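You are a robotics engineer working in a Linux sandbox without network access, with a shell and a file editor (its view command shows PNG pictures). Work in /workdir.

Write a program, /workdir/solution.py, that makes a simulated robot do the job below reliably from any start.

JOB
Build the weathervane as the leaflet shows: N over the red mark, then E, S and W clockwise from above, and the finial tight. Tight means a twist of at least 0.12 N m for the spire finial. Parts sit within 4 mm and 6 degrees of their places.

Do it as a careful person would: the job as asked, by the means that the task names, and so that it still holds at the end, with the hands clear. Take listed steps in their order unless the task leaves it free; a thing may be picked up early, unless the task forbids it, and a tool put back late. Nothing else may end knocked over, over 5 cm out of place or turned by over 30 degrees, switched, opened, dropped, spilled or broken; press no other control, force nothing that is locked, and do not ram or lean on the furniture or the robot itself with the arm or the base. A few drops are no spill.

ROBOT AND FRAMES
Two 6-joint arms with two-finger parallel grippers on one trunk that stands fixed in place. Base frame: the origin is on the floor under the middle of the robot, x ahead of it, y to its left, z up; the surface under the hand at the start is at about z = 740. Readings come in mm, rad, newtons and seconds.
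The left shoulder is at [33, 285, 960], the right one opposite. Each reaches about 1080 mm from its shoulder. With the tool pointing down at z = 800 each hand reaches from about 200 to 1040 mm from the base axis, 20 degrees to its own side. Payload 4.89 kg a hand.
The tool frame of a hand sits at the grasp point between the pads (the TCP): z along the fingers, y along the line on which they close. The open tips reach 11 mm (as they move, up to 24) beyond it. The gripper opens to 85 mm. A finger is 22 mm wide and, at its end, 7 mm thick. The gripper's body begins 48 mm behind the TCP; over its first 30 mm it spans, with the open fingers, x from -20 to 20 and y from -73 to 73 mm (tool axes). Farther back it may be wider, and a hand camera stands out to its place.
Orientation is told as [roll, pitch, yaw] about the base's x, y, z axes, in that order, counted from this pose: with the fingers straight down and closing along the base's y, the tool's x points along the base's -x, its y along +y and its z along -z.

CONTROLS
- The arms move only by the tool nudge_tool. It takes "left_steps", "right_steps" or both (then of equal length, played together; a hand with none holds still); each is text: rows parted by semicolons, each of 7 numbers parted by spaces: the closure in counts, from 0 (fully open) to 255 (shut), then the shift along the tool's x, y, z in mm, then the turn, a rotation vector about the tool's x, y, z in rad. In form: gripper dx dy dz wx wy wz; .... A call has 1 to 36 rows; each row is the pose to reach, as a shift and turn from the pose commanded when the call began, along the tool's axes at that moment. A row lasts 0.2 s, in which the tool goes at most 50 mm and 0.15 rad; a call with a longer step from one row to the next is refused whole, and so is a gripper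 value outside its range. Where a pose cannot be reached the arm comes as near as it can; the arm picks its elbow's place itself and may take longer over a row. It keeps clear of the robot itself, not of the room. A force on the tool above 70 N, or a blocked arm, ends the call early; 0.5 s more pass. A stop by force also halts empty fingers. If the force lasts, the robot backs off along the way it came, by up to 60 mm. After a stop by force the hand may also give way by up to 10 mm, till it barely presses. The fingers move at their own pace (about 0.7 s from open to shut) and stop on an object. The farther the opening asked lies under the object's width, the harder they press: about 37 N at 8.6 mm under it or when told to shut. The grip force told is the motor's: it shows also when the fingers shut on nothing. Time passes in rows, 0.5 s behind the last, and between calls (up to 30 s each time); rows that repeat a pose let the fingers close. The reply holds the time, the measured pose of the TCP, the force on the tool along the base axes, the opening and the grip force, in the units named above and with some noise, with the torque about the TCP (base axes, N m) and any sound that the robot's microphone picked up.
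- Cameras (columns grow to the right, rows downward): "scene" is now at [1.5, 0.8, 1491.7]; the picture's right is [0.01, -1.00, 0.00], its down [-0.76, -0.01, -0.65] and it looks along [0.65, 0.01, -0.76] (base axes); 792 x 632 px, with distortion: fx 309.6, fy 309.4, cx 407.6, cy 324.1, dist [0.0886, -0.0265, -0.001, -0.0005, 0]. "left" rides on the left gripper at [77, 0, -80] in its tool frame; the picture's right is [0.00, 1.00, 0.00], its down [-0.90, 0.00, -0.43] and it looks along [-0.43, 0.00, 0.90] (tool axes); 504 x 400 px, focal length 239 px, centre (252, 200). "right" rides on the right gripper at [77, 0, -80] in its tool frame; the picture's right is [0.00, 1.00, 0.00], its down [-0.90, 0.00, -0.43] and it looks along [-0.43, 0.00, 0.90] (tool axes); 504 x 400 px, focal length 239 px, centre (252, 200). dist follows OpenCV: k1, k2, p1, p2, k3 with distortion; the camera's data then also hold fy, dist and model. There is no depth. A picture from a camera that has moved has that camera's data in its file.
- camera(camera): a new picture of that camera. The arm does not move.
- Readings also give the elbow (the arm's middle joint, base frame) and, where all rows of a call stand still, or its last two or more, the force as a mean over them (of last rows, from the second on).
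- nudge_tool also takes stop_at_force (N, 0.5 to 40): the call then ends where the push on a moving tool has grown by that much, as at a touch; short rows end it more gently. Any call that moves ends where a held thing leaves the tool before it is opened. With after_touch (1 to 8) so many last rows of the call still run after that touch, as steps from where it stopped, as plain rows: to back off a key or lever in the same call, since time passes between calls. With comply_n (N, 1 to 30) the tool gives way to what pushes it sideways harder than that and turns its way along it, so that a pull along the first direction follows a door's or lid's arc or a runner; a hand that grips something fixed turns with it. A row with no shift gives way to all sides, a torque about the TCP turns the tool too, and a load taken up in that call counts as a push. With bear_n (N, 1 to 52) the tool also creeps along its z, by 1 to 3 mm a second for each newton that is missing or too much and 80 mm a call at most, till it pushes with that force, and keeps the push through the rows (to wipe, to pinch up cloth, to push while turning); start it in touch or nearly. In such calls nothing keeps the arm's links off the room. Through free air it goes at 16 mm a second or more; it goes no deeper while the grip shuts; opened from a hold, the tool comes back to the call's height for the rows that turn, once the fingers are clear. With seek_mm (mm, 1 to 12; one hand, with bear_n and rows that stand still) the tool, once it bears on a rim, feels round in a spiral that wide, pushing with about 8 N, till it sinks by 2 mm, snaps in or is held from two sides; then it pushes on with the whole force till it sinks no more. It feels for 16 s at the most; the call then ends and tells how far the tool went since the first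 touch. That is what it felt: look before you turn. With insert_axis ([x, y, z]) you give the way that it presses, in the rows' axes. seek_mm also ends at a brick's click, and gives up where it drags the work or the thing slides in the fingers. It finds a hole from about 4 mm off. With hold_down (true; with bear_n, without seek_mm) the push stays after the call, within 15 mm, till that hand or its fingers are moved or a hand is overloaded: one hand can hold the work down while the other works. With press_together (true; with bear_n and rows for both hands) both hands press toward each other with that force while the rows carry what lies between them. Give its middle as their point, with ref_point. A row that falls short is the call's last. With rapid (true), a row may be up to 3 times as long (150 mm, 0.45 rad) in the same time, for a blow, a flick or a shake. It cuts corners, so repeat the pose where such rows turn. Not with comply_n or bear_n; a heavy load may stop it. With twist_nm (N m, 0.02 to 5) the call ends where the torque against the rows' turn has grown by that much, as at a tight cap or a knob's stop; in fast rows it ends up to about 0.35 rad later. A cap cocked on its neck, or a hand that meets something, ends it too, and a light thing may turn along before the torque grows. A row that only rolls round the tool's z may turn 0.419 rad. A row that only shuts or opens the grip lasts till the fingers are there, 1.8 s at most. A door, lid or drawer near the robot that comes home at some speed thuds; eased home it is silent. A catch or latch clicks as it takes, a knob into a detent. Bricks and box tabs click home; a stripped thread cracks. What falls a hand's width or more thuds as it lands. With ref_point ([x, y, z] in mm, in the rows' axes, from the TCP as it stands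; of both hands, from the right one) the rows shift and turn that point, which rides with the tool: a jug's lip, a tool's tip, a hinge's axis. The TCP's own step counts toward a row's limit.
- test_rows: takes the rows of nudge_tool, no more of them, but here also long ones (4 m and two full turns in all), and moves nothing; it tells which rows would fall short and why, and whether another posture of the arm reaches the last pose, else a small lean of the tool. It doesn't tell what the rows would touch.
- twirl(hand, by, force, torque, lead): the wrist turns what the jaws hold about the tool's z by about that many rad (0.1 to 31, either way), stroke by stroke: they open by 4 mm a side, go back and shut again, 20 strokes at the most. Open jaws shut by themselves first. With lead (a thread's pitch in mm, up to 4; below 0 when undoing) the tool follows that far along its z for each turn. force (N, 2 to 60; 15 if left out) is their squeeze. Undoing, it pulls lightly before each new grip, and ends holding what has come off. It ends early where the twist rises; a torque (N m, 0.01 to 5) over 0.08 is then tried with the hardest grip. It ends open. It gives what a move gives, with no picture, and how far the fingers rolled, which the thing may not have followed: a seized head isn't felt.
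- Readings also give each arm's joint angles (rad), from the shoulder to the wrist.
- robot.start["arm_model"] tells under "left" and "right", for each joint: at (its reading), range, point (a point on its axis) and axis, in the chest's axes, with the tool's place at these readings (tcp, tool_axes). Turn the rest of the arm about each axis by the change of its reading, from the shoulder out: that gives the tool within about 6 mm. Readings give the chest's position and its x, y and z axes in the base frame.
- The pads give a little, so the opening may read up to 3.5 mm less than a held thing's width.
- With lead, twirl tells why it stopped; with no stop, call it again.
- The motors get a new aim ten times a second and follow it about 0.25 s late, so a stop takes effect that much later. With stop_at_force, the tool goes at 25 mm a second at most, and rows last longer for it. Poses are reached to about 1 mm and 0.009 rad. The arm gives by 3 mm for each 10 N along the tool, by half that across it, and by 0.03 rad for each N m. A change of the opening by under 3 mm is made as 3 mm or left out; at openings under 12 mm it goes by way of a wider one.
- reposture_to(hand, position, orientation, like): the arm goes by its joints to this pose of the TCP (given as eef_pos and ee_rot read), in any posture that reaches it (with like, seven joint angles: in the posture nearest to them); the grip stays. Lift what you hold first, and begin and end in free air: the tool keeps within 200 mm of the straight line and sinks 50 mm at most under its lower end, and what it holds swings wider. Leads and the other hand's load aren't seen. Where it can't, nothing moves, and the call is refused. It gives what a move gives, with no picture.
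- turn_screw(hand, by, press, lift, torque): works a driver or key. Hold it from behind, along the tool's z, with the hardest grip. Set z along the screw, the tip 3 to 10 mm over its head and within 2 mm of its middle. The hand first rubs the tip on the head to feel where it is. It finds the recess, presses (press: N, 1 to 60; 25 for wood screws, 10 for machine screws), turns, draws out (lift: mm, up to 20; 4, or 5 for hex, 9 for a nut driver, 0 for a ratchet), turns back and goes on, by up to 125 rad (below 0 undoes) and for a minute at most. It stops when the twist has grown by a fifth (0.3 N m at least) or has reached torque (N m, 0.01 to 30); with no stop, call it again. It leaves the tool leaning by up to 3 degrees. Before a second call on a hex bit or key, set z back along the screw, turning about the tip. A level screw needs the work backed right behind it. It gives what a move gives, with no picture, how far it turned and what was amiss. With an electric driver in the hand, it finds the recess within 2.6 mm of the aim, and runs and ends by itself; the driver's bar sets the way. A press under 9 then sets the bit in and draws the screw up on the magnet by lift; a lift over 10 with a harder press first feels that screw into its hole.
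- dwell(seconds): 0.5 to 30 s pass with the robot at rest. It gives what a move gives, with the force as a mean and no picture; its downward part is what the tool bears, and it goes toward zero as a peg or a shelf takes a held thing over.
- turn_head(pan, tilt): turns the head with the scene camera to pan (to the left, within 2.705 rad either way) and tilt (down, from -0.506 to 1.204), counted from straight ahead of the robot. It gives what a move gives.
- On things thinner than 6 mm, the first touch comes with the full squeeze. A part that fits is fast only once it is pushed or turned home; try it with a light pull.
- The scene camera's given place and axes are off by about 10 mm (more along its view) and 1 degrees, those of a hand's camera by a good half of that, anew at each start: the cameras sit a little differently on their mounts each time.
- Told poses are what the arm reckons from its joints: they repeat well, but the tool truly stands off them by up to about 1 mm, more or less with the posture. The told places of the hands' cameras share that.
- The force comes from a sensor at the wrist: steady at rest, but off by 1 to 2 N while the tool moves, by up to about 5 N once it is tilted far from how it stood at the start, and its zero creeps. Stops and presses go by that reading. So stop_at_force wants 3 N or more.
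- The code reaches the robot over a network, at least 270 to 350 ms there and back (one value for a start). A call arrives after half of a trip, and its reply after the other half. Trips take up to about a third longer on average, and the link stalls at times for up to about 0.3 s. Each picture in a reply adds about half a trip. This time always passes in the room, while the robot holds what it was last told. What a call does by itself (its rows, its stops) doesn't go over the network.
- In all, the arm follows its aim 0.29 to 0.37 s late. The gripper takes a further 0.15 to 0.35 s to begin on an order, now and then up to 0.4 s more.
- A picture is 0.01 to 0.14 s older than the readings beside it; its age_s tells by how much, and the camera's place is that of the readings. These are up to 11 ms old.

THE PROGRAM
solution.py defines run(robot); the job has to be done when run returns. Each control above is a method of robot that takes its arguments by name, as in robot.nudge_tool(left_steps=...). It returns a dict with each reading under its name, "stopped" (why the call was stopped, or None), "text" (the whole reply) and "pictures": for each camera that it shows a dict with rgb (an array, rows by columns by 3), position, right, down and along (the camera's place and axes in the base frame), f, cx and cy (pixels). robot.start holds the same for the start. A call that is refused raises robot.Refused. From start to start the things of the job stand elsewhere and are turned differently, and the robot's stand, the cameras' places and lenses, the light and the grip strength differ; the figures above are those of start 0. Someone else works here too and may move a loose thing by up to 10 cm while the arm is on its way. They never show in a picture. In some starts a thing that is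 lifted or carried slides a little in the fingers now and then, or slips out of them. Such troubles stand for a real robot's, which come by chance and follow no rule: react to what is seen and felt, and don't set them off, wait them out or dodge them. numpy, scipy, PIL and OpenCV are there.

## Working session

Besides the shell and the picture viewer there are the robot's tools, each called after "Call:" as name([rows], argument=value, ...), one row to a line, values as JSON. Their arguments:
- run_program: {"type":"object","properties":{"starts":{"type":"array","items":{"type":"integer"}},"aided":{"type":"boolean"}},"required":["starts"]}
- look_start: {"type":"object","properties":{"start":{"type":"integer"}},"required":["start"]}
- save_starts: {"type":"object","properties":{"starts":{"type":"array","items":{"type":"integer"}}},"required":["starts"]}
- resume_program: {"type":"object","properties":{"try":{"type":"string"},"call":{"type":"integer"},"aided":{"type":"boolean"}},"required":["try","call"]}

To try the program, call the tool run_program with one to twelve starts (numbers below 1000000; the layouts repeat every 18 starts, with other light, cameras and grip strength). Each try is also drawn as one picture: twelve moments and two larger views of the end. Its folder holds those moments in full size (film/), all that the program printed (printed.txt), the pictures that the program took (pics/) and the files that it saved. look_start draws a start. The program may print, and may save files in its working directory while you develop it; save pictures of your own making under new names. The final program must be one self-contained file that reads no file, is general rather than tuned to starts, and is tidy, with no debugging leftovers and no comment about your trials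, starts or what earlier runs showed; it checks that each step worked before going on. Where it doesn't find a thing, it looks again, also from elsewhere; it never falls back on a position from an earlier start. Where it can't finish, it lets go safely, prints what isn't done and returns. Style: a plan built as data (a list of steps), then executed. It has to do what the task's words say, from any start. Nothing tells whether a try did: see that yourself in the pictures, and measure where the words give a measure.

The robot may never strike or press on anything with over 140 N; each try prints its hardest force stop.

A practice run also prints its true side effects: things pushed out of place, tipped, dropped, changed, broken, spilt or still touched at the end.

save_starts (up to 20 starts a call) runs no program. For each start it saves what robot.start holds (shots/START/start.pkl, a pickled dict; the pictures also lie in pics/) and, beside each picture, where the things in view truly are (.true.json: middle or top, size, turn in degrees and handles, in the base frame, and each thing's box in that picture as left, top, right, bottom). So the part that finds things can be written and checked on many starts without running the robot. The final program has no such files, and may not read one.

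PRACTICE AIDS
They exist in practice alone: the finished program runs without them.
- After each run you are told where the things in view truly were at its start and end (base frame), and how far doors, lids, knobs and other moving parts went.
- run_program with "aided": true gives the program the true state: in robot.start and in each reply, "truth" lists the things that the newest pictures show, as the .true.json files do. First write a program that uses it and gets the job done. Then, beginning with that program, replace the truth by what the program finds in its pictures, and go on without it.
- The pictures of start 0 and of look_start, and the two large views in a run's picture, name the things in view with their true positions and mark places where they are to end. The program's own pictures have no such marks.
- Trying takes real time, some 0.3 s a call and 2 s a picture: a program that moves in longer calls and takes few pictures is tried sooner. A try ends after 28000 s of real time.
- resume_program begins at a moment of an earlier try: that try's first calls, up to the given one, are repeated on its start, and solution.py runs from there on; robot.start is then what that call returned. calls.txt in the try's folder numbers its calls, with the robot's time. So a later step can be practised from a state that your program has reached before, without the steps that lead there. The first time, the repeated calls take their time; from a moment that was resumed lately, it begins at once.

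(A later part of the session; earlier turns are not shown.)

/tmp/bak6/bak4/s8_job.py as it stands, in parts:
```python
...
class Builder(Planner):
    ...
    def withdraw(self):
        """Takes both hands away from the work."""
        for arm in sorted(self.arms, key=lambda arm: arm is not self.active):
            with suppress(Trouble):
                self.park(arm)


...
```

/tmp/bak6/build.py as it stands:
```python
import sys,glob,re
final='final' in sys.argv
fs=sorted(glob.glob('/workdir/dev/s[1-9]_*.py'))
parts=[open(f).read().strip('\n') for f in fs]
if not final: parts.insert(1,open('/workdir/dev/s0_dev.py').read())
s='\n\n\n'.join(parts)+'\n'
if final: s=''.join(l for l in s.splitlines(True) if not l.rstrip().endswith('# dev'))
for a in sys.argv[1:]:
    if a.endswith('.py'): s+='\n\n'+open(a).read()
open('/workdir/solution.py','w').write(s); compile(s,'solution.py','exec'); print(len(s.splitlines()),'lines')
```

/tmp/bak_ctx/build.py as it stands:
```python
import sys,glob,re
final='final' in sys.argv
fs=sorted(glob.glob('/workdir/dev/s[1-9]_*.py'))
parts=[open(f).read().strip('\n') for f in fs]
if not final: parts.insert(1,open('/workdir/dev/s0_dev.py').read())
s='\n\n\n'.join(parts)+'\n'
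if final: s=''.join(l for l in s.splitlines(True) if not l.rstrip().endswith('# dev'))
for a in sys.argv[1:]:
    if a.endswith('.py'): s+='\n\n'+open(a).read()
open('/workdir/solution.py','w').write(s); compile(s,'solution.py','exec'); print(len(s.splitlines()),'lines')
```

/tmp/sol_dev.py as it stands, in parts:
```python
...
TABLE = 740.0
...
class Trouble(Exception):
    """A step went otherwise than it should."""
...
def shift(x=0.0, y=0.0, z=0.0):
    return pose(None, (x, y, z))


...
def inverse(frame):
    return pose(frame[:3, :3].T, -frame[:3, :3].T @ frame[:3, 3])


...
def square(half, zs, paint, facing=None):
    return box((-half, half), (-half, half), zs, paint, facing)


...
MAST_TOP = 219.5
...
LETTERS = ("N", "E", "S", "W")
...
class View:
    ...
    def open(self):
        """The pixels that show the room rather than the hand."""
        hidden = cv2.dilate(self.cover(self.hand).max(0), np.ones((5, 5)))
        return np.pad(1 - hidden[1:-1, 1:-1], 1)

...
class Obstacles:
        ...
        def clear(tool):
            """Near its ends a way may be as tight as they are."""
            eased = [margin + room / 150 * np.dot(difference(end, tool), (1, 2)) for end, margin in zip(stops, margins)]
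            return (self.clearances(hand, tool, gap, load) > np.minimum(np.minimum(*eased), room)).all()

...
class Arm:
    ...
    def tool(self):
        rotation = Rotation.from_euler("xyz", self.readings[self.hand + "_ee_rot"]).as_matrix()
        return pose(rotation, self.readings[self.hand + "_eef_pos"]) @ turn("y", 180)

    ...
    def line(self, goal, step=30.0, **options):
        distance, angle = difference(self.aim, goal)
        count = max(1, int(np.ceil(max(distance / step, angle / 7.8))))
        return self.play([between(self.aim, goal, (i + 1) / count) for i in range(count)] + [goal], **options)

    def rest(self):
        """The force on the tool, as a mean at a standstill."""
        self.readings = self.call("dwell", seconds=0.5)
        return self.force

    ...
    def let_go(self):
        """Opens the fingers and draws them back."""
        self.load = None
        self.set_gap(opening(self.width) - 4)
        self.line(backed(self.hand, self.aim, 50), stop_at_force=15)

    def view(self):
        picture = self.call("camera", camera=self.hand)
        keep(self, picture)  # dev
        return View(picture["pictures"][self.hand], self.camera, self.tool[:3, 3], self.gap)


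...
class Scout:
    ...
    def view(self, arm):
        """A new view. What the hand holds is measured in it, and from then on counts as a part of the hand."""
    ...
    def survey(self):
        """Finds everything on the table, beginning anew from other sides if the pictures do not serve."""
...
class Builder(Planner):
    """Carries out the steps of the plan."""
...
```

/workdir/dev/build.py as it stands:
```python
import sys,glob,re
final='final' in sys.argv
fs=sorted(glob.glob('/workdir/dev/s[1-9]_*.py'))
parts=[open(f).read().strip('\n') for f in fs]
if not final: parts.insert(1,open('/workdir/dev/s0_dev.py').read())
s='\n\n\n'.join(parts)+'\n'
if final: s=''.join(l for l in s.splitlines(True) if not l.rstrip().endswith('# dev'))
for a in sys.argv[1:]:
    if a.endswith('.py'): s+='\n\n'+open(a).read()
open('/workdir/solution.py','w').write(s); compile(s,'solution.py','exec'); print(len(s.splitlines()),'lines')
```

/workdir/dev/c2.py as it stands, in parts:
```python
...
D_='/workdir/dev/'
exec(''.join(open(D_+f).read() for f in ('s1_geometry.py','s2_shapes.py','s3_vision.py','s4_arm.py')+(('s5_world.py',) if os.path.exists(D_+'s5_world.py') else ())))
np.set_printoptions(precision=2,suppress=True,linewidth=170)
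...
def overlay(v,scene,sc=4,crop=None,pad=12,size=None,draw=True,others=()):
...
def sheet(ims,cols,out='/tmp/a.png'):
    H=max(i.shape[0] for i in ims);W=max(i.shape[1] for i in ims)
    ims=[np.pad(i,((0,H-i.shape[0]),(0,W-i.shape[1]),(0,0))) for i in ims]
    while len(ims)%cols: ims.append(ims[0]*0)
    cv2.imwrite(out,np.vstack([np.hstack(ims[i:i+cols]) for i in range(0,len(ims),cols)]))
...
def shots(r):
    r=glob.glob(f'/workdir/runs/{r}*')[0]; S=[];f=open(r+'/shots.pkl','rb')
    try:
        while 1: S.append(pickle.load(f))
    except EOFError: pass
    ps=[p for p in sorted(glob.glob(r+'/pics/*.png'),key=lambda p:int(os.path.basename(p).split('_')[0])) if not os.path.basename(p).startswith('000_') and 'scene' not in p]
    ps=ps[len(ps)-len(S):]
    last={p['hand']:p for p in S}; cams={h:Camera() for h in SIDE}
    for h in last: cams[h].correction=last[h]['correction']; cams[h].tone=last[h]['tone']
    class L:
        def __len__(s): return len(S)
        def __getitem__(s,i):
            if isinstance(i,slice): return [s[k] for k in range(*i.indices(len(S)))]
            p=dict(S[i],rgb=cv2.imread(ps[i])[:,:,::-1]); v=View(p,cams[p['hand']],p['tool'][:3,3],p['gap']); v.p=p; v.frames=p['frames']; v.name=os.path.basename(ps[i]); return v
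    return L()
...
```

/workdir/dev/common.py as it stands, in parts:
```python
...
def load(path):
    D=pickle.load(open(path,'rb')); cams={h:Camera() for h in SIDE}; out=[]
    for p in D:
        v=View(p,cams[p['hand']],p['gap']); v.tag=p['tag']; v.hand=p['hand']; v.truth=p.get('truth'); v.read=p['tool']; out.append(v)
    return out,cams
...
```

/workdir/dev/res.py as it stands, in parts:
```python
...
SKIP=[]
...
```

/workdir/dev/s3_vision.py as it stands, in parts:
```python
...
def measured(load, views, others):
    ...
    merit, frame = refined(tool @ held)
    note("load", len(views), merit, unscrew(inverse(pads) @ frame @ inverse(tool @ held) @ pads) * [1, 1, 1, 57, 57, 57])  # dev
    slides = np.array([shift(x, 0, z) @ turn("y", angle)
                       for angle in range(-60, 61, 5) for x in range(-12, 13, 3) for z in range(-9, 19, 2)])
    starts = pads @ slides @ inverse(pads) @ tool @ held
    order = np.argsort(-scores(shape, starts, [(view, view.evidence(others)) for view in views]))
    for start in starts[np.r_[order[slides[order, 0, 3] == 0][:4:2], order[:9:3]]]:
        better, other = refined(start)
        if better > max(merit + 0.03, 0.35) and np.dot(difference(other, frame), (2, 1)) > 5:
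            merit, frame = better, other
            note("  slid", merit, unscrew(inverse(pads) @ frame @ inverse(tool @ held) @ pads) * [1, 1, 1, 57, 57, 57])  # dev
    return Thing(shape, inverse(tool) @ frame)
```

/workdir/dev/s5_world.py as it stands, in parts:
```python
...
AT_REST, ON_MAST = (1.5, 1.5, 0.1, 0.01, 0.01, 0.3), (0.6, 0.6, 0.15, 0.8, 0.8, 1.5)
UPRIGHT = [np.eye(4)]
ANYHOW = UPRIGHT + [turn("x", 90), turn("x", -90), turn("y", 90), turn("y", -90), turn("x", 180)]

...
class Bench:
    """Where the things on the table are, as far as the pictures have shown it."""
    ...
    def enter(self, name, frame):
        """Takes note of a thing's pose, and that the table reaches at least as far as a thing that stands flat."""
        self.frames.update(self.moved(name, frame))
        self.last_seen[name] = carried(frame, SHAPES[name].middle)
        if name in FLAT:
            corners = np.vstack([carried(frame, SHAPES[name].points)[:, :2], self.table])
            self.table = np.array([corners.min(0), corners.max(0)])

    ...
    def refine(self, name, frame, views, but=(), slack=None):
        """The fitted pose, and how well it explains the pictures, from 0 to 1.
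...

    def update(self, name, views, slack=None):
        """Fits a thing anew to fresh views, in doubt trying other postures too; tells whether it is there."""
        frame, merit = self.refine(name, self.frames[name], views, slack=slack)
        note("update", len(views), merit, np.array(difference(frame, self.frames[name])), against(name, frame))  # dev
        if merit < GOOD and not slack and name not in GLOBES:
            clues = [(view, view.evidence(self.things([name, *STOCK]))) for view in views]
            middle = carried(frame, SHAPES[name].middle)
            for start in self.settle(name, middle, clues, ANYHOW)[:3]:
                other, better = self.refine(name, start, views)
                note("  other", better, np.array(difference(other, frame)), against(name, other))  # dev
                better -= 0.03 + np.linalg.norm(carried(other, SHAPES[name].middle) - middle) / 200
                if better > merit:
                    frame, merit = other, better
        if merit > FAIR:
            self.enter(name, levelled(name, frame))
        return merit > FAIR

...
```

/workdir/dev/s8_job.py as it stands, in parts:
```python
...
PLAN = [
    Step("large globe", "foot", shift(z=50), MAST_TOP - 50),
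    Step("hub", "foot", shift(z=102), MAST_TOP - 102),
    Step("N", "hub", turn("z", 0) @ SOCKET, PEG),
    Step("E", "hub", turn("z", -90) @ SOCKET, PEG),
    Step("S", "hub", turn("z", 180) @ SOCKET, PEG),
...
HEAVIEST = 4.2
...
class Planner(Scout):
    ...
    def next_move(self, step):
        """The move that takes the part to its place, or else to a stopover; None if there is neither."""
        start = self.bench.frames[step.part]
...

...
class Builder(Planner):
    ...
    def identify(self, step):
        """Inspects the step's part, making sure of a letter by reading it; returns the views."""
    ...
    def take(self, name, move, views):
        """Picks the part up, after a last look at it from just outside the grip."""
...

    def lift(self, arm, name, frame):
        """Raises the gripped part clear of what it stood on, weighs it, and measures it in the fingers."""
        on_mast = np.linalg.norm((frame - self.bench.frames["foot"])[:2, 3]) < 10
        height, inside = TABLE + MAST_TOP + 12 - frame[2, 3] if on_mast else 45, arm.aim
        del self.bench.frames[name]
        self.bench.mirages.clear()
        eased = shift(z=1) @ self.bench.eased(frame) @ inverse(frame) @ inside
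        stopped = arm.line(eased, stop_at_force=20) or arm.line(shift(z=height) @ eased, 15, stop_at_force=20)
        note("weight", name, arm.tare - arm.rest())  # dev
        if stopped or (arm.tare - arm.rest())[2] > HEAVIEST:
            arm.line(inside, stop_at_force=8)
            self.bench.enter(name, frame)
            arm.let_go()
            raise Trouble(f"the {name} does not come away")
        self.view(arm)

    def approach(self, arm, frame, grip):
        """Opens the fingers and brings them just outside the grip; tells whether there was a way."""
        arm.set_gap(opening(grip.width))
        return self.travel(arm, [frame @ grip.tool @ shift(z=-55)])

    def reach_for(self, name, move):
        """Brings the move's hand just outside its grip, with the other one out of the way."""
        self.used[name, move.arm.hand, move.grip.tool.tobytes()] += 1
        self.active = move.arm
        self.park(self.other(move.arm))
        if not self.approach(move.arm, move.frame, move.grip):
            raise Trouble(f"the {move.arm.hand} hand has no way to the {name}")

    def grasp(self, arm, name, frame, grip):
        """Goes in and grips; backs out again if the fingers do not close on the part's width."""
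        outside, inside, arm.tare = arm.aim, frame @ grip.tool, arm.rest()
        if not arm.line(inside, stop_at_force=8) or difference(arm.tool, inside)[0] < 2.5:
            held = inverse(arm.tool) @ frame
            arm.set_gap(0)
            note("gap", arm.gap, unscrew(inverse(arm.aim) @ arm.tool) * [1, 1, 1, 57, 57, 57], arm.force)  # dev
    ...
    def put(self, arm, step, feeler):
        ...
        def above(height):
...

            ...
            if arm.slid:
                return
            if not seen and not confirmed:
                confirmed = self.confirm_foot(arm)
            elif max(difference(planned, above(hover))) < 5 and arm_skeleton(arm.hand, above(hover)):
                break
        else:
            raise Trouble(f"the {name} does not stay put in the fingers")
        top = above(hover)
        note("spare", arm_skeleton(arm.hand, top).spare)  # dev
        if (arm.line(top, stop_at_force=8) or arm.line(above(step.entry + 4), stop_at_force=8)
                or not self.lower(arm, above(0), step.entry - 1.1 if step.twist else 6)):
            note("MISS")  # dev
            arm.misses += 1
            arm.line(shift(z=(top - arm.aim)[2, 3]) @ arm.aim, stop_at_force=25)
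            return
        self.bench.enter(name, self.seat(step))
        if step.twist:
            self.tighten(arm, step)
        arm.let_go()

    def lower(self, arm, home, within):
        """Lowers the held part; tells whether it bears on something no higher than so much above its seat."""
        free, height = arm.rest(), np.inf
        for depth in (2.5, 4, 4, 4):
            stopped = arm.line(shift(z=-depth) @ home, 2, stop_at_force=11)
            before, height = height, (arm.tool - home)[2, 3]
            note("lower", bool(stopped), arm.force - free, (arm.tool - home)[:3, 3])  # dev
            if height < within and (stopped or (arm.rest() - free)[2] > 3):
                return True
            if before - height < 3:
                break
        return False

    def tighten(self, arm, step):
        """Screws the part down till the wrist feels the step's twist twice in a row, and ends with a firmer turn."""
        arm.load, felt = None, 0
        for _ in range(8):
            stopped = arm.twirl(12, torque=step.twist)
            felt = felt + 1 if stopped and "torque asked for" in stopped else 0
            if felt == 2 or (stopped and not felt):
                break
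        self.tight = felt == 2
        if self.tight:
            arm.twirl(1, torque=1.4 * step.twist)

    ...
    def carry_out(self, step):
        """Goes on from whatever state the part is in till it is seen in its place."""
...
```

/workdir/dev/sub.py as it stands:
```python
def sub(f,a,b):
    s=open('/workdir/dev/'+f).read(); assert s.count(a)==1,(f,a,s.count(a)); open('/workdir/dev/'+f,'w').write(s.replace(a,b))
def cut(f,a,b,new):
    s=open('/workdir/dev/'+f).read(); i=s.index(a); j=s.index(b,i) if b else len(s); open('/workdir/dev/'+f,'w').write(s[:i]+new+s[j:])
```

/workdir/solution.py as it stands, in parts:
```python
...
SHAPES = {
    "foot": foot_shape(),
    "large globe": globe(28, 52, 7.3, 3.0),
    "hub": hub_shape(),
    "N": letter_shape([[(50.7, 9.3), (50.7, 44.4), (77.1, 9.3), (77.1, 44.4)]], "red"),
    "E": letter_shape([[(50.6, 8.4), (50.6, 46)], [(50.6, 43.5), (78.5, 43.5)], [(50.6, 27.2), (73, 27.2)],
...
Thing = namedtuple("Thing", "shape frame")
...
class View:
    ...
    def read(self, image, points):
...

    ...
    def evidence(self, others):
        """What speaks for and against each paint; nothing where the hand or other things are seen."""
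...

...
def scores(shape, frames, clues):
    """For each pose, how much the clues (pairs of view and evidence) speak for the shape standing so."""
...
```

View /workdir/runs/043_start146/film.png

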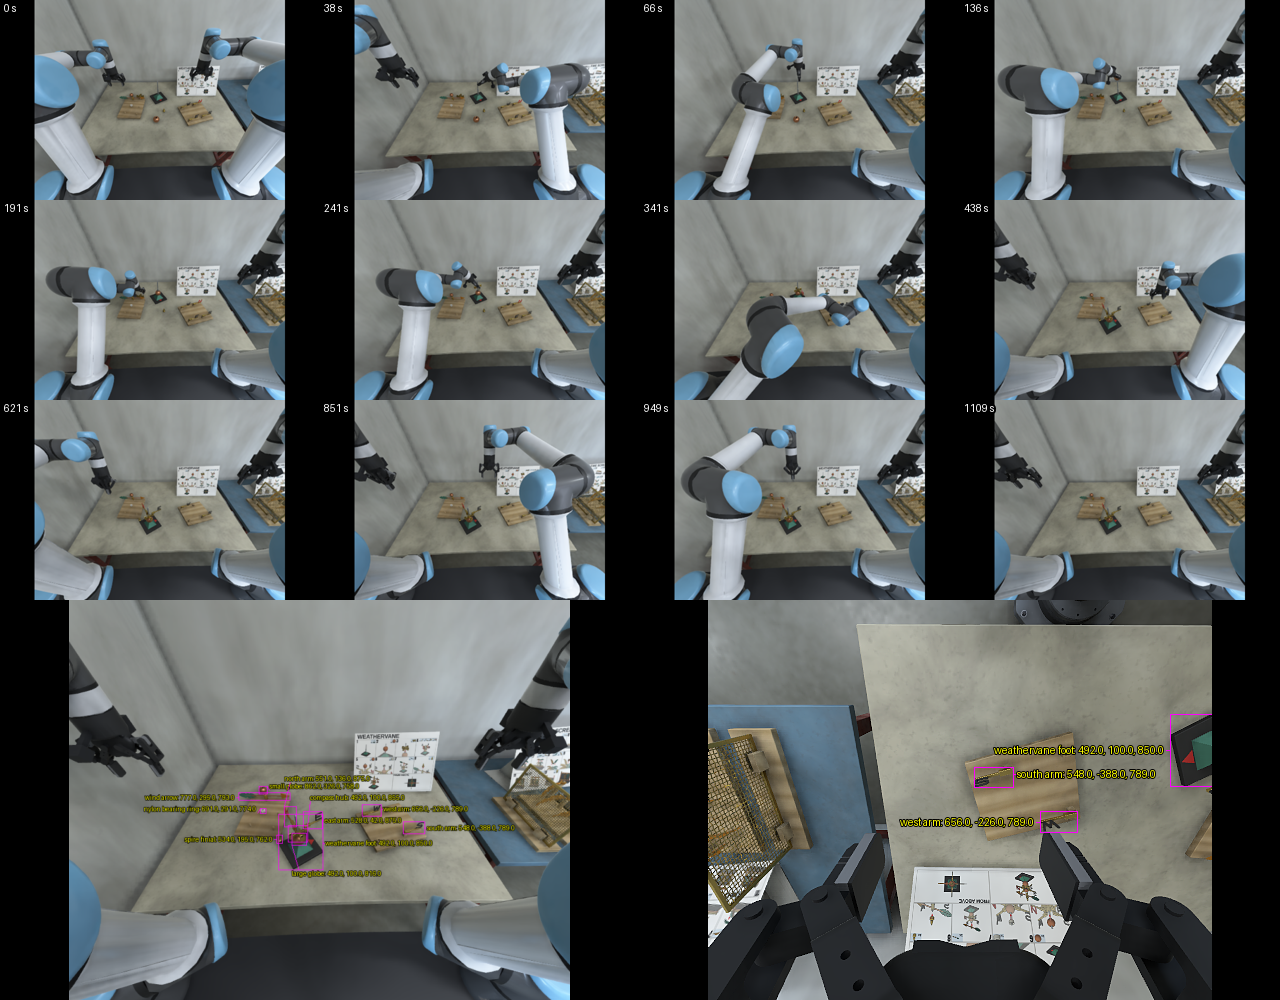

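```bash
cd /workdir/dev; cat > t_lower.py <<'EOF'
import glob,re,numpy as np,collections
W=collections.defaultdict(list); seqs=collections.defaultdict(list)
for f in sorted(glob.glob('/workdir/runs/0[2-4]*/log.txt')):
    part=None; cur=[]
    for l in open(f):
        t=l.split(' ',1)[1].strip()
        m=re.match(r'weight (.*?) \[(.*)\]',t)
        if m: part=m[1]; W[part if len(part)>1 else 'letter'].append(np.array(m[2].split(),float))
        m=re.match(r'lower (\w+) \[(.*?)\] \[(.*?)\]',t)
        if m: cur.append((m[1][0],np.array(m[2].split(),float),np.array(m[3].split(),float)))
        elif cur and ' stop ' not in t:
            seqs[part if part and len(part)>1 else 'letter'].append((f.split('/')[-2],cur,t.startswith('MISS'))); cur=[]
for k,v in W.items(): v=np.array(v); print(k,len(v),'z mean %.2f sd %.2f min %.1f max %.1f'%(v[:,2].mean(),v[:,2].std(),v[:,2].min(),v[:,2].max()),'xy max %.1f'%np.hypot(v[:,0],v[:,1]).max())
for k,v in seqs.items():
    print('==',k,len(v),'tries',collections.Counter(len(c) for _,c,_ in v),'last height',np.percentile([c[-1][2][2] for _,c,m in v if not m],[0,5,50,95,100]).round(1),'lateral',np.percentile([np.hypot(*c[-1][1][:2]) for _,c,m in v if not m],[50,90,100]).round(1))
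    for r,c,miss in v:
        if miss or len(c)>2: print('  ',r,'MISS' if miss else 'ok',' | '.join('%s lat %.0f z %.1f h %.1f'%(s,np.hypot(*f[:2]),f[2],e[2]) for s,f,e in c))
EOF
python t_lower.py; grep -n "PEG\b\|SOCKET_\|MAST_TOP" s2_shapes.py | head; sed -n '/^def hub/,/^def [a-z]/p;/^def letter/,/^def [a-z]/p' s2_shapes.py | head -60
```

```text
large globe 14 z mean 1.44 sd 0.47 min 0.2 max 2.2 xy max 0.9
hub 16 z mean 1.77 sd 0.46 min 0.5 max 2.4 xy max 1.1
letter 52 z mean 1.10 sd 0.47 min 0.1 max 2.5 xy max 2.2
small globe 16 z mean 0.81 sd 0.37 min -0.1 max 1.3 xy max 0.8
ring 13 z mean 0.42 sd 0.37 min -0.1 max 1.1 xy max 1.2
arrow 13 z mean 1.43 sd 0.50 min 0.8 max 2.3 xy max 1.0
finial 15 z mean 0.99 sd 0.46 min 0.3 max 2.0 xy max 0.9
== letter 251 tries Counter({1: 237, 2: 12, 4: 1, 3: 1}) last height [-2.2 -0.8  0.7  6.8  7.9] lateral [1.3 3.2 9.8]
   020_start7 MISS T lat 2 z 2.3 h 12.8 | T lat 1 z 2.3 h 12.4
   020_start7 MISS T lat 1 z 2.2 h 12.7 | T lat 1 z 3.4 h 12.7
   020_start7 MISS T lat 1 z 2.3 h 12.9 | T lat 1 z 1.7 h 12.7
   021_start24 MISS T lat 0 z 2.0 h 9.6 | T lat 1 z 2.2 h 9.5
   026_start64 MISS T lat 1 z -0.5 h 67.2 | T lat 2 z -0.2 h 66.6
   027_start69 ok T lat 3 z -1.3 h 108.4 | T lat 8 z -1.0 h 22.7 | T lat 2 z -0.5 h 10.1 | T lat 0 z 0.9 h 2.8
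   043_start146 MISS T lat 1 z -1.1 h 12.8 | F lat 7 z 3.4 h -1.1 | F lat 7 z 2.9 h -1.6
== large globe 14 tries Counter({1: 14}) last height [-0.4 -0.3  0.4  0.7  0.8] lateral [1.2 2.5 3.3]
== hub 16 tries Counter({1: 16}) last height [-0.1  0.1  0.7  4.4  5.3] lateral [0.9 1.8 4.3]
== small globe 15 tries Counter({1: 15}) last height [-0.4 -0.2  0.2  0.7  1.1] lateral [1.  2.2 2.9]
== ring 13 tries Counter({1: 13}) last height [-0.2 -0.   0.5  1.   1.1] lateral [1.3 1.9 2.2]
== arrow 13 tries Counter({1: 11, 2: 2}) last height [-1.9 -1.8 -1.2 -0.7 -0.6] lateral [1.3 3.7 5.1]
== finial 15 tries Counter({1: 15}) last height [0.5 0.5 6.9 7.3 7.4] lateral [0.7 1.  1.2]
158:                  lathe([(2.8, 210.4), (2.8, 218.5), (1.8, MAST_TOP)], "steel")])
163:             square(6.5, (0, SOCKET_TOP), "brass").placed(shift(SOCKET_OUT)),
164:             square(3.4, (SOCKET_TOP - 2.1, SOCKET_TOP - 2), "hole", UP).placed(shift(SOCKET_OUT))]
171:    return Shape([box((-5.2, 22.3), (-6, 6), (0, 11.8), "brass"), square(3, (-PEG, 0), "brass"),
189:MAST_TOP = 219.5
191:SOCKET_OUT = 32.0
192:SOCKET_TOP = 20.0
193:PEG = 18.0
195:RING_PEG, ARROW_PEG = (-7.5, 10), (-12.5, 95)
215:                                            (*RING_PEG, post(5, (0, 10), "wood")),
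def hub_shape():
    spoke = [box((11, 26), (-3.5, 3.5), (0, 13), "brass"),
             square(6.5, (0, SOCKET_TOP), "brass").placed(shift(SOCKET_OUT)),
             square(3.4, (SOCKET_TOP - 2.1, SOCKET_TOP - 2), "hole", UP).placed(shift(SOCKET_OUT))]
    return Shape([post(12, (0, 26), "brass")]
                 + [s.placed(turn("z", a)) for a in (0, 90, 180, 270) for s in spoke])


def letter_shape(lines, paint):
def letter_shape(lines, paint):
    """A letter arm, with its origin at the root of the peg and x towards the letter."""
    return Shape([box((-5.2, 22.3), (-6, 6), (0, 11.8), "brass"), square(3, (-PEG, 0), "brass"),
                  box((22.3, 78.5), (-2.4, 2.4), (3, 9), "brass")]
                 + [s for line in lines for s in strokes(line, 5, 1.5, paint)])


def arrow_shape():
```

```bash
cd /workdir/dev; grep -h -B1 -A1 " slid" ../runs/0{2[6-9],3,4}*/log.txt | sed 's/  */ /g' | cut -c1-120 | grep -v "^--" | head -n 70; cat res.py; sed -n 148,158p s2_shapes.py; awk '$2>345 && $2<400' ../runs/043_start146/calls.txt | tr '\n' ';'
```

```text
[68] load 1 0.05 [ 0. 0. 0.6 0. 0. -0. ]
[68] slid 0.74 [ 0. -0.2 9.6 0. 4.9 -0. ]
[68] held small globe d[ 0.2 -0.2 -0.1] tilt 5/7 yaw 0.0
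[67] load 1 0.68 [ 0.2 -0.2 -0.3 0. -0.1 -0.1]
[67] slid 0.73 [-0.4 -0.4 1.7 0. -1.2 -0.1]
[67] held W d[-1.2 -0.7 0.3] tilt 90/90 yaw -1.0
[78] load 1 0.67 [-0.1 -0.3 0.7 -0.1 1.9 -0. ]
[78] slid 0.71 [ 0. -0.3 1.5 -0.1 6.7 -0.1]
[78] held arrow d[ 0.9 -0.5 -0.9] tilt 3/4 yaw -0.2
[77] load 1 0.48 [-0.4 -0.2 0.8 -0. 2.6 -0. ]
[77] slid 0.56 [-0. -0.4 1. -0. 6.7 -0.1]
[77] held arrow d[ 0.3 -1.5 -1.5] tilt 5/2 yaw 0.8
[90] load 1 0.07 [ 0.2 -0.1 1.5 -0. -3.7 -0.1]
[90] slid 0.51 [ -0.1 0. -0.9 -0.3 -59.9 0.4]
[90] held arrow d[-10.8 1. 13.4] tilt 64/61 yaw 0.5
[65] load 1 0.67 [-0.2 0.2 -0.2 0. 0.1 0. ]
[65] slid 0.78 [-0.3 0.2 -0.2 0. 10. -0. ]
[65] held small globe d[ 0.2 -0. 1.1] tilt 10/1 yaw 0.0
[42] load 1 0.68 [ 0.1 0.3 -0.4 0. -0.7 -0.2]
[42] slid 0.71 [ 0.3 0.4 1.4 0. -5.3 -0.1]
[42] held E d[0.2 0.2 1.3] tilt 5/2 yaw -0.5
[65] load 1 0.62 [-0.4 0.3 0.1 0. 0.1 0. ]
[65] slid 0.71 [-0.4 0.3 -0. 0. 5.3 0. ]
[65] held small globe d[-0.9 0.4 0. ] tilt 7/1 yaw 0.0
[67] load 2 0.67 [-0. 0.1 0.1 -0. 0.1 0. ]
[67] slid 0.75 [-0.1 0.2 0. -0. 5. 0. ]
[67] shown small globe d[-0.1 0. -0.3] tilt 11/1 yaw 0.0
[42] load 1 0.29 [-0.1 -0.1 -0.5 -0. 2.1 -0. ]
[42] slid 0.35 [-0.3 -0.1 0.2 -0. 7.8 -0. ]
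[42] held hub@[594.3 11. 855.5]
[50] load 1 0.10 [-0.3 0.3 -0.8 -0. -0.5 0. ]
[50] slid 0.44 [ 4.2 0.3 -2.5 0. -4.6 0. ]
[50] held hub@[607.9 -2.9 849.8]
[46] load 1 0.58 [-0.1 0.3 -0.5 0.1 -0.8 -0.1]
[46] slid 0.63 [-0.5 0.3 1.5 0.1 -3.4 -0.1]
[46] held E@[784.9 66. 886.9]
[59] load 1 0.73 [-0.2 0.3 -0.3 -0.1 0.1 -0.1]
[59] slid 0.76 [-0.6 0.3 1.9 -0. -2.6 -0.1]
[59] held S@[ 697. -168.4 819.6]
"""python res.py RUN CALL [extra.py]: builds solution.py so that it resumes after a camera call of that run"""
import sys,glob,pickle,base64,subprocess
r=glob.glob(f'/workdir/runs/{sys.argv[1]}*')[0]; call=int(sys.argv[2]); S=[]; f=open(r+'/shots.pkl','rb')
try:
    while 1: S.append(pickle.load(f))
except EOFError: pass
n=sum(1 for l in open(r+'/calls.txt') if 'camera' in l and int(l.split()[0])<=call)
allc=sum(1 for l in open(r+'/calls.txt') if 'camera' in l); n-=allc-len(S)
last={p['hand']:p for p in S}; p=S[min(n,len(S)-1)] if len(sys.argv)>4 else S[n-1]
st=dict(frames=p['frames'],table=p.get('table',[[250,-660],[1070,656.]]),mounted=p.get('mounted',[]),cams={h:(last[h]['correction'],last[h]['tone']) for h in last},load=p['load'],hand=p['hand'])
open('/tmp/state.py','w').write(f'''STATE=pickle.loads(base64.b64decode({base64.b64encode(pickle.dumps(st))!r}))
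def restore(self,*a):
    self.bench.frames=dict(STATE['frames']); self.bench.table=np.array(STATE['table']); self.bench.mounted=list(STATE['mounted']); self.floor=TABLE
    for a in self.arms:
        if a.hand in STATE['cams']: a.camera.correction,a.camera.tone=STATE['cams'][a.hand]
        a.closure=255 if a.readings[a.hand+'_grip_force']>5 else int(np.clip(round(255*(1-a.gap/85)),0,255))
    self.bench.last_seen={{n:carried(f,SHAPES[n].middle) for n,f in self.bench.frames.items()}}
    self.active=[a for a in self.arms if a.hand==STATE['hand']][0]
    if STATE['load'] is not None:
        self.active.load=Thing(SHAPES[[s.part for s in PLAN if s.part not in self.bench.frames][0]],STATE['load']); self.active.width=self.active.gap; self.active.sure=STATE['load']
    SKIP.extend(STATE['mounted'])
SKIP=[]
_co=Builder.carry_out
def carry_out(self,step):
    if step.part in SKIP: SKIP.remove(step.part)
    else: _co(self,step)
Builder.carry_out=carry_out
Builder.survey=restore
''')
print(r,'shot',n-1,st['mounted']); subprocess.run(['python','/workdir/dev/build.py','/tmp/state.py']+sys.argv[3:4])
                  post(bore, (sunk, sunk + 0.1), "hole", -UP)])


def foot_shape():
    def frustum(levels, paint):
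        return Solid([(x * half, y * half, z) for half, z in levels for x in (-1, 1) for y in (-1, 1)], paint)
    mark = [(x, y, z) for x, y in ((42.5, 18.2), (42.5, -18.2), (68, 0)) for z in (14, 14.5)]
    return Shape([frustum(((40.4, 14), (12.1, 50)), "green"), Solid(mark, "red"),
                  frustum(((68.5, 0), (70, 1.5), (70, 12.4), (68.4, 14)), "dark"),
                  square(4.5, (50, 126), "steel"), post(4, (126, 210.4), "steel"),
                  lathe([(2.8, 210.4), (2.8, 218.5), (1.8, MAST_TOP)], "steel")])
150 345.1 s nudge_tool;151 345.4 s camera;152 348.1 s nudge_tool;153 349.8 s nudge_tool;154 350.1 s camera;155 351.7 s dwell;156 355.1 s nudge_tool;157 356.7 s nudge_tool;158 358.1 s nudge_tool;159 361.0 s nudge_tool;160 362.4 s dwell;161 363.7 s dwell;162 364.0 s camera;163 369.9 s nudge_tool;164 372.9 s nudge_tool;165 373.2 s camera;166 375.7 s nudge_tool;167 377.2 s nudge_tool;168 378.6 s dwell;169 381.2 s nudge_tool;170 384.2 s nudge_tool;171 385.6 s dwell;172 386.9 s nudge_tool;173 388.3 s dwell;174 390.8 s nudge_tool;175 395.9 s nudge_tool;176 398.5 s nudge_tool;177 398.9 s camera;
```

```bash
cd /workdir/dev; python - <<'EOF'
import glob,re,numpy as np,collections
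D=collections.defaultdict(list)
for f in sorted(glob.glob('/workdir/runs/0[34]*/log.txt')+glob.glob('/workdir/runs/02[6-9]*/log.txt')):
    last=None
    for l in open(f):
        t=l.split(' ',1)[1].strip()
        m=re.match(r'(load 1|slid) \S+ \[(.*)\]',t)
        if m: last=np.array(m[2].split(),float)
        m=re.match(r'held (.*?)(@| d\[)',t)
        if m and last is not None: D[m[1] if len(m[1])>1 else 'letter'].append((np.linalg.norm(last[:3]),np.linalg.norm(last[3:]))); last=None
for k,v in D.items():
    v=np.array(v); print(k,len(v),'old',((v[:,0]>2.5)|(v[:,1]>4.5)).sum(),'2/3',((v[:,0]>2)|(v[:,1]>3)).sum(),'2.5/3',((v[:,0]>2.5)|(v[:,1]>3)).sum(),np.percentile(v[:,1],[50,90]).round(1))
EOF
cat > x_along.py <<'EOF'
def run(robot):
    b = Builder(robot); b.survey(); arm = b.active
    keep_load, arm.load = arm.load, None
    print(arm.hand, arm.tool[:3, 3], arm.rest())
    arm.view()
    arm.line(shift(z=-34) @ arm.aim, stop_at_force=8)
    print(arm.tool[:3, 3], arm.rest())
    arm.view()
    arm.width = 12
    arm.let_go()
    arm.view()
EOF
python res.py 043_start146 165 x_along.py
```

```text
large globe 44 old 1 2/3 1 2.5/3 1 [0.1 0.1]
hub 58 old 5 2/3 7 2.5/3 6 [0.4 1.1]
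letter 173 old 1 2/3 3 2.5/3 2 [0.7 1.4]
small globe 48 old 3 2/3 3 2.5/3 3 [0.1 0.2]
ring 42 old 0 2/3 0 2.5/3 0 [0.2 0.6]
arrow 45 old 4 2/3 12 2.5/3 11 [2.3 4.1]
finial 50 old 0 2/3 1 2.5/3 0 [0.1 0.6]
2160 lines
/workdir/runs/043_start146 shot 46 ['large globe', 'hub', 'N']
```

Call:
resume_program(try="043_start146", call=174)

```text
start 146: the program ran to its end; ended at 402 s after 8 calls; force stops 0; side effects: none; picture: runs/044_start146/film.png
truly, at the start (base frame, mm): weathervane foot middle [821.0, 35.0, 850.0], turned -152.0 degrees; large globe middle [524.0, 49.0, 766.0], turned -110.0 degrees; compass hub middle [837.0, 228.0, 762.0], turned -95.0 degrees; small globe middle [862.0, 326.0, 758.0], turned -102.0 degrees; nylon bearing ring middle [691.0, 291.0, 774.0], turned -95.0 degrees; wind arrow middle [777.0, 295.0, 793.0], turned -95.0 degrees; north arm middle [692.0, -345.0, 789.0], turned -73.0 degrees; east arm middle [512.0, -267.0, 789.0], turned -73.0 degrees; south arm middle [548.0, -388.0, 789.0], turned -73.0 degrees; west arm middle [656.0, -226.0, 789.0], turned -73.0 degrees; spire finial middle [632.0, -21.0, 762.0], turned 126.0 degrees; globe board middle [680.0, 285.0, 766.0], turned -95.0 degrees; letter board middle [601.0, -302.0, 758.0], turned -73.0 degrees; weathervane leaflet middle [938.0, -379.0, 873.0], turned -91.0 degrees
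truly, at the end (base frame, mm): weathervane foot middle [821.0, 35.0, 850.0], turned -152.0 degrees; large globe middle [821.0, 35.0, 816.0], turned -113.0 degrees; compass hub middle [821.0, 35.0, 877.0], turned -153.0 degrees; small globe middle [862.0, 326.0, 758.0], turned -102.0 degrees; nylon bearing ring middle [691.0, 291.0, 774.0], turned -95.0 degrees; wind arrow middle [777.0, 295.0, 793.0], turned -95.0 degrees; north arm middle [758.0, 4.0, 896.0], turned -153.0 degrees; east arm middle [789.0, 96.0, 895.0], turned 117.0 degrees; south arm middle [548.0, -388.0, 789.0], turned -73.0 degrees; west arm middle [656.0, -226.0, 789.0], turned -73.0 degrees; spire finial middle [632.0, -21.0, 762.0], turned 126.0 degrees; globe board middle [680.0, 285.0, 766.0], turned -95.0 degrees
left [800.1  73.5 919.6] [-2.3  3.3 -3.7]
[800.5  74.1 910.8] [-3.2  3.7 -0.6]
```

```bash
cd /workdir/dev; cp final_v3.py ../solution.py; cat > t_along.py <<'EOF'
exec(open('/workdir/dev/c2.py').read())
def note(*a): pass
S0=shots('043_start146'); S=shots('044_start146')
ims=[]
for v in (S0[46],S[0],S[1]):
    fr=dict(S0[46].frames); load=Thing(SHAPES['E'],v.tool@S0[46].p['load']); v.hand.append(load)
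    zs=np.arange(-10,41,2); things=[Thing(SHAPES[n],f) for n,f in fr.items() if n not in('hub',)]
    sc=scores(SHAPES['hub'],np.array([shift(z=z)@fr['hub'] for z in zs]),[(v,v.evidence(things))]); print(zs[sc.argmax()],sc.round())
    ims.append(overlay(v,[(SHAPES['hub'],fr['hub'])],2,(130,130,380,380)))
sheet(ims,3)
EOF
python t_along.py
```

```text
0 [35. 36. 38. 38. 38. 38. 37. 33. 31. 27. 21. 17. 13. 13. 12. 11. 10.  8.  7.  5.  4.  1. -0. -3. -4. -5.]
24 [13. 12. 13. 14. 15. 14. 18. 19. 23. 24. 24. 26. 27. 29. 32. 34. 36. 39. 38. 39. 38. 38. 36. 32. 30. 28.]
22 [13. 16. 17. 19. 21. 23. 23. 24. 26. 28. 30. 32. 34. 36. 37. 37. 39. 36. 35. 32. 30. 28. 25. 23. 19. 17.]
```

View /tmp/a.png

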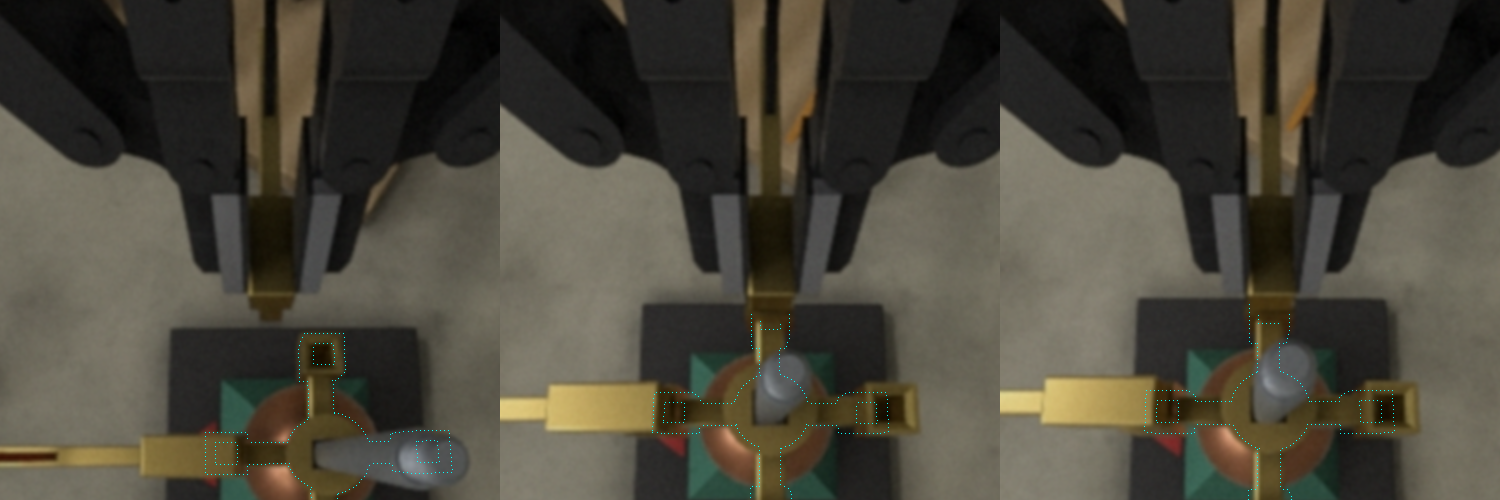

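```bash
cd /workdir/dev; python - <<'EOF'
exec(open('sub.py').read())
cut('s8_job.py','    def lift(self, arm, name, frame):','    def approach(self, arm, frame, grip):','''    def lift(self, arm, name, frame):
        """Raises the gripped part clear of what it stood on."""
        on_mast = np.linalg.norm((frame - self.bench.frames["foot"])[:2, 3]) < 10
        height, inside = TABLE + MAST_TOP + 12 - frame[2, 3] if on_mast else 45, arm.aim
        del self.bench.frames[name]
        self.bench.mirages.clear()
        eased = shift(z=1) @ self.bench.eased(frame) @ inverse(frame) @ inside
        if arm.line(eased, stop_at_force=20) or not self.comes_alone(arm, name, height):
            self.put_back(arm, name, inside)

    def comes_alone(self, arm, name, height):
        """Draws the held part up, weighs it and measures it; tells whether nothing holds it or comes along.

        A letter may wedge in the hub, so it first goes no higher than the hub can while it stays on the mast's square.
        """
        start, frame = arm.aim, arm.tool @ arm.load.frame
        in_hub = name in LETTERS and np.linalg.norm((frame - self.bench.frames["hub"])[:3, 3]) < 60
        for rise in (15, height) if in_hub else (height,):
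            stopped = arm.line(shift(z=rise) @ start, 15, stop_at_force=20)
            note("weight", name, arm.tare - arm.rest())  # dev
            if stopped or (arm.tare - arm.rest())[2] > HEAVIEST:
                return False
            view = self.view(arm)
            if in_hub and self.bench.hub_rise(view, rise) > 6:
                return False
        return True

    def put_back(self, arm, name, tool):
        """Takes a part that does not come away back to where the tool held it, and lets go."""
        arm.line(tool, stop_at_force=8)
        self.bench.enter(name, tool @ arm.load.frame)
        arm.let_go()
        raise Trouble(f"the {name} does not come away")

''')
sub('s8_job.py','''        top = above(hover)
''','''        top, arm.tare = above(hover), arm.rest()
''')
sub('s8_job.py','''            arm.misses += 1
            arm.line(shift(z=(top - arm.aim)[2, 3]) @ arm.aim, stop_at_force=25)
            return
''','''            stuck, arm.misses = arm.tool, arm.misses + 1
            if not self.comes_alone(arm, name, (top - arm.aim)[2, 3]):
                self.put_back(arm, name, stuck)
            return
''')
cut('s8_job.py','        free, height = arm.rest(), np.inf','    def tighten(','''        height = np.inf
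        for depth in (2.5, 4.5, 6.5, 8.5):
            stopped = arm.line(shift(z=-depth) @ home, 2, stop_at_force=11)
            before, height = height, (arm.tool - home)[2, 3]
            note("lower", bool(stopped), arm.force - arm.tare, (arm.tool - home)[:3, 3])  # dev
            if height < within and (stopped or (arm.rest() - arm.tare)[2] > 3):
                return True
            if stopped and before - height < 3:
                break
        return False

''')
sub('s5_world.py','''    def update(self, name, views, slack=None):''','''    def hub_rise(self, view, most):
        """How far above its seat the view shows the hub, which may have been raised by so much at the most."""
        seat = self.frames["hub"]
        fits = [self.refine("hub", shift(z=z) @ seat, [view], slack=ALONG_MAST) for z in np.linspace(0, most, 3)]
        note("hub rise", [("%.1f" % (f - seat)[2, 3], "%.2f" % m) for f, m in fits])  # dev
        return (max(fits, key=lambda pair: pair[1])[0] - seat)[2, 3]

    def update(self, name, views, slack=None):''')
sub('s5_world.py','''UPRIGHT = [np.eye(4)]
''','''ALONG_MAST = (0.6, 0.6, 4, 1.5, 1.5, 1.5)
UPRIGHT = [np.eye(4)]
''')
sub('s3_vision.py','if better > max(merit + 0.03, 0.35) and','if better > max(1.15 * merit, 0.35) and')
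EOF
cat > t_along.py <<'EOF'
exec(open('/workdir/dev/c2.py').read())
def note(*a): print(*a)
S0=shots('043_start146'); S=shots('044_start146')
for v in (S0[46],S[0],S[1]):
    b=Bench(); b.frames=dict(S0[46].frames); b.mounted=S0[46].p['mounted']; v.hand.append(Thing(SHAPES['E'],v.tool@S0[46].p['load']))
    print(b.hub_rise(v,15 if v.name==S0[46].name else 34))
note=lambda *a:None
out=[]
for r in ('043_start100','043_start135','043_start139','043_start143','043_start160','031_start72','031_start74','031_start76','031_start80','031_start81'):
    S=shots(r); log=open(glob.glob(f'/workdir/runs/{r}')[0]+'/log.txt').read().splitlines()
    for i in [int(l[1:l.index(']')]) for l in log if '] hub hub' in l]:
        v=S[i]; b=Bench(); b.frames=dict(v.frames); b.mounted=v.p['mounted']; v.hand.append(Thing(SHAPES['E'],v.tool@v.p['load']))
        out.append(round(b.hub_rise(v,15),1))
print(np.array(out))
EOF
python t_along.py; sed -n 1,200p mock.py | grep -n "def \|Bench\.\|Scout\.\|Builder\." | head -40
```

```text
hub rise [('1.9', '0.81'), ('2.4', '0.81'), ('3.0', '0.82')]
3.032492604359504
hub rise [('3.8', '0.14'), ('26.7', '0.56'), ('32.2', '0.62')]
32.17030646844387
hub rise [('3.4', '0.25'), ('24.7', '0.63'), ('26.1', '0.56')]
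24.656588250039363
[ 1.3  1.1  3.1  1.1  2.4  3.   2.7  3.5  3.3  2.5  1.   3.9  2.1  1.   2.3  1.2  1.5  2.6  0.6  1.2  1.9  1.   1.9  1.5  1.1  2.1  1.1  1.2  1.8  0.3  1.2 -0.2  2.1
  2.1  3.8  1.3  2.6  2.7  2.2  2.2]
14:def truepose(n,t):
23:def rgb(u,v,l): return np.array([130,125,105])*np.exp([l+u,l,l-v])
28:    def __init__(s):
34:    def reply(s,stopped=None):
38:    def dwell(s,**k): return s.reply()
39:    def twirl(s,hand,**k):
41:    def nudge_tool(s,left_steps=None,right_steps=None,**k):
63:    def camera(s,camera):
```

```bash
cd /workdir/dev; sed -i 's/self.bench.hub_rise(view, rise) > 6/self.bench.hub_rise(view, rise) > 8/' s8_job.py; cat > x_along.py <<'EOF'
def run(robot):
    b = Builder(robot); b.survey(); arm = b.active; step = PLAN[3]
    arm.tare = np.array([-1.1, 0.3, 0]); stuck = arm.tool
    try:
        if not b.comes_alone(arm, "E", 31):
            b.put_back(arm, "E", stuck)
    except Trouble as t:
        print(t); b.in_doubt = True
    b.carry_out(step)
    for step in (PLAN[3], PLAN[2]):
        b.bench.mounted.remove(step.part); SKIP.clear()
        views = b.identify(step)
        try:
            b.take(step.part, b.next_move(step), views)
        except Trouble as t:
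            print(t); b.in_doubt = True
        b.carry_out(step)
    b.withdraw()
EOF
python res.py 043_start146 165 x_along.py
```

```text
2194 lines
/workdir/runs/043_start146 shot 46 ['large globe', 'hub', 'N']
```

Call:
resume_program(try="043_start146", call=173)

```text
start 146: the program ran to its end; ended at 606 s after 116 calls; force stops 0; side effects: none; picture: runs/045_start146/film.png
truly, at the start (base frame, mm): weathervane foot middle [821.0, 35.0, 850.0], turned -152.0 degrees; large globe middle [524.0, 49.0, 766.0], turned -110.0 degrees; compass hub middle [837.0, 228.0, 762.0], turned -95.0 degrees; small globe middle [862.0, 326.0, 758.0], turned -102.0 degrees; nylon bearing ring middle [691.0, 291.0, 774.0], turned -95.0 degrees; wind arrow middle [777.0, 295.0, 793.0], turned -95.0 degrees; north arm middle [692.0, -345.0, 789.0], turned -73.0 degrees; east arm middle [512.0, -267.0, 789.0], turned -73.0 degrees; south arm middle [548.0, -388.0, 789.0], turned -73.0 degrees; west arm middle [656.0, -226.0, 789.0], turned -73.0 degrees; spire finial middle [632.0, -21.0, 762.0], turned 126.0 degrees; globe board middle [680.0, 285.0, 766.0], turned -95.0 degrees; letter board middle [601.0, -302.0, 758.0], turned -73.0 degrees; weathervane leaflet middle [938.0, -379.0, 873.0], turned -91.0 degrees
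truly, at the end (base frame, mm): weathervane foot middle [821.0, 35.0, 850.0], turned -152.0 degrees; large globe middle [821.0, 35.0, 816.0], turned -113.0 degrees; compass hub middle [821.0, 35.0, 855.0], turned -150.0 degrees; small globe middle [862.0, 326.0, 758.0], turned -102.0 degrees; nylon bearing ring middle [691.0, 291.0, 774.0], turned -95.0 degrees; wind arrow middle [777.0, 295.0, 793.0], turned -95.0 degrees; north arm middle [761.0, 0.0, 876.0], turned -150.0 degrees; east arm middle [787.0, 94.0, 876.0], turned 120.0 degrees; south arm middle [548.0, -388.0, 789.0], turned -73.0 degrees; west arm middle [656.0, -226.0, 789.0], turned -73.0 degrees; spire finial middle [632.0, -21.0, 762.0], turned 126.0 degrees
the E does not come away
```

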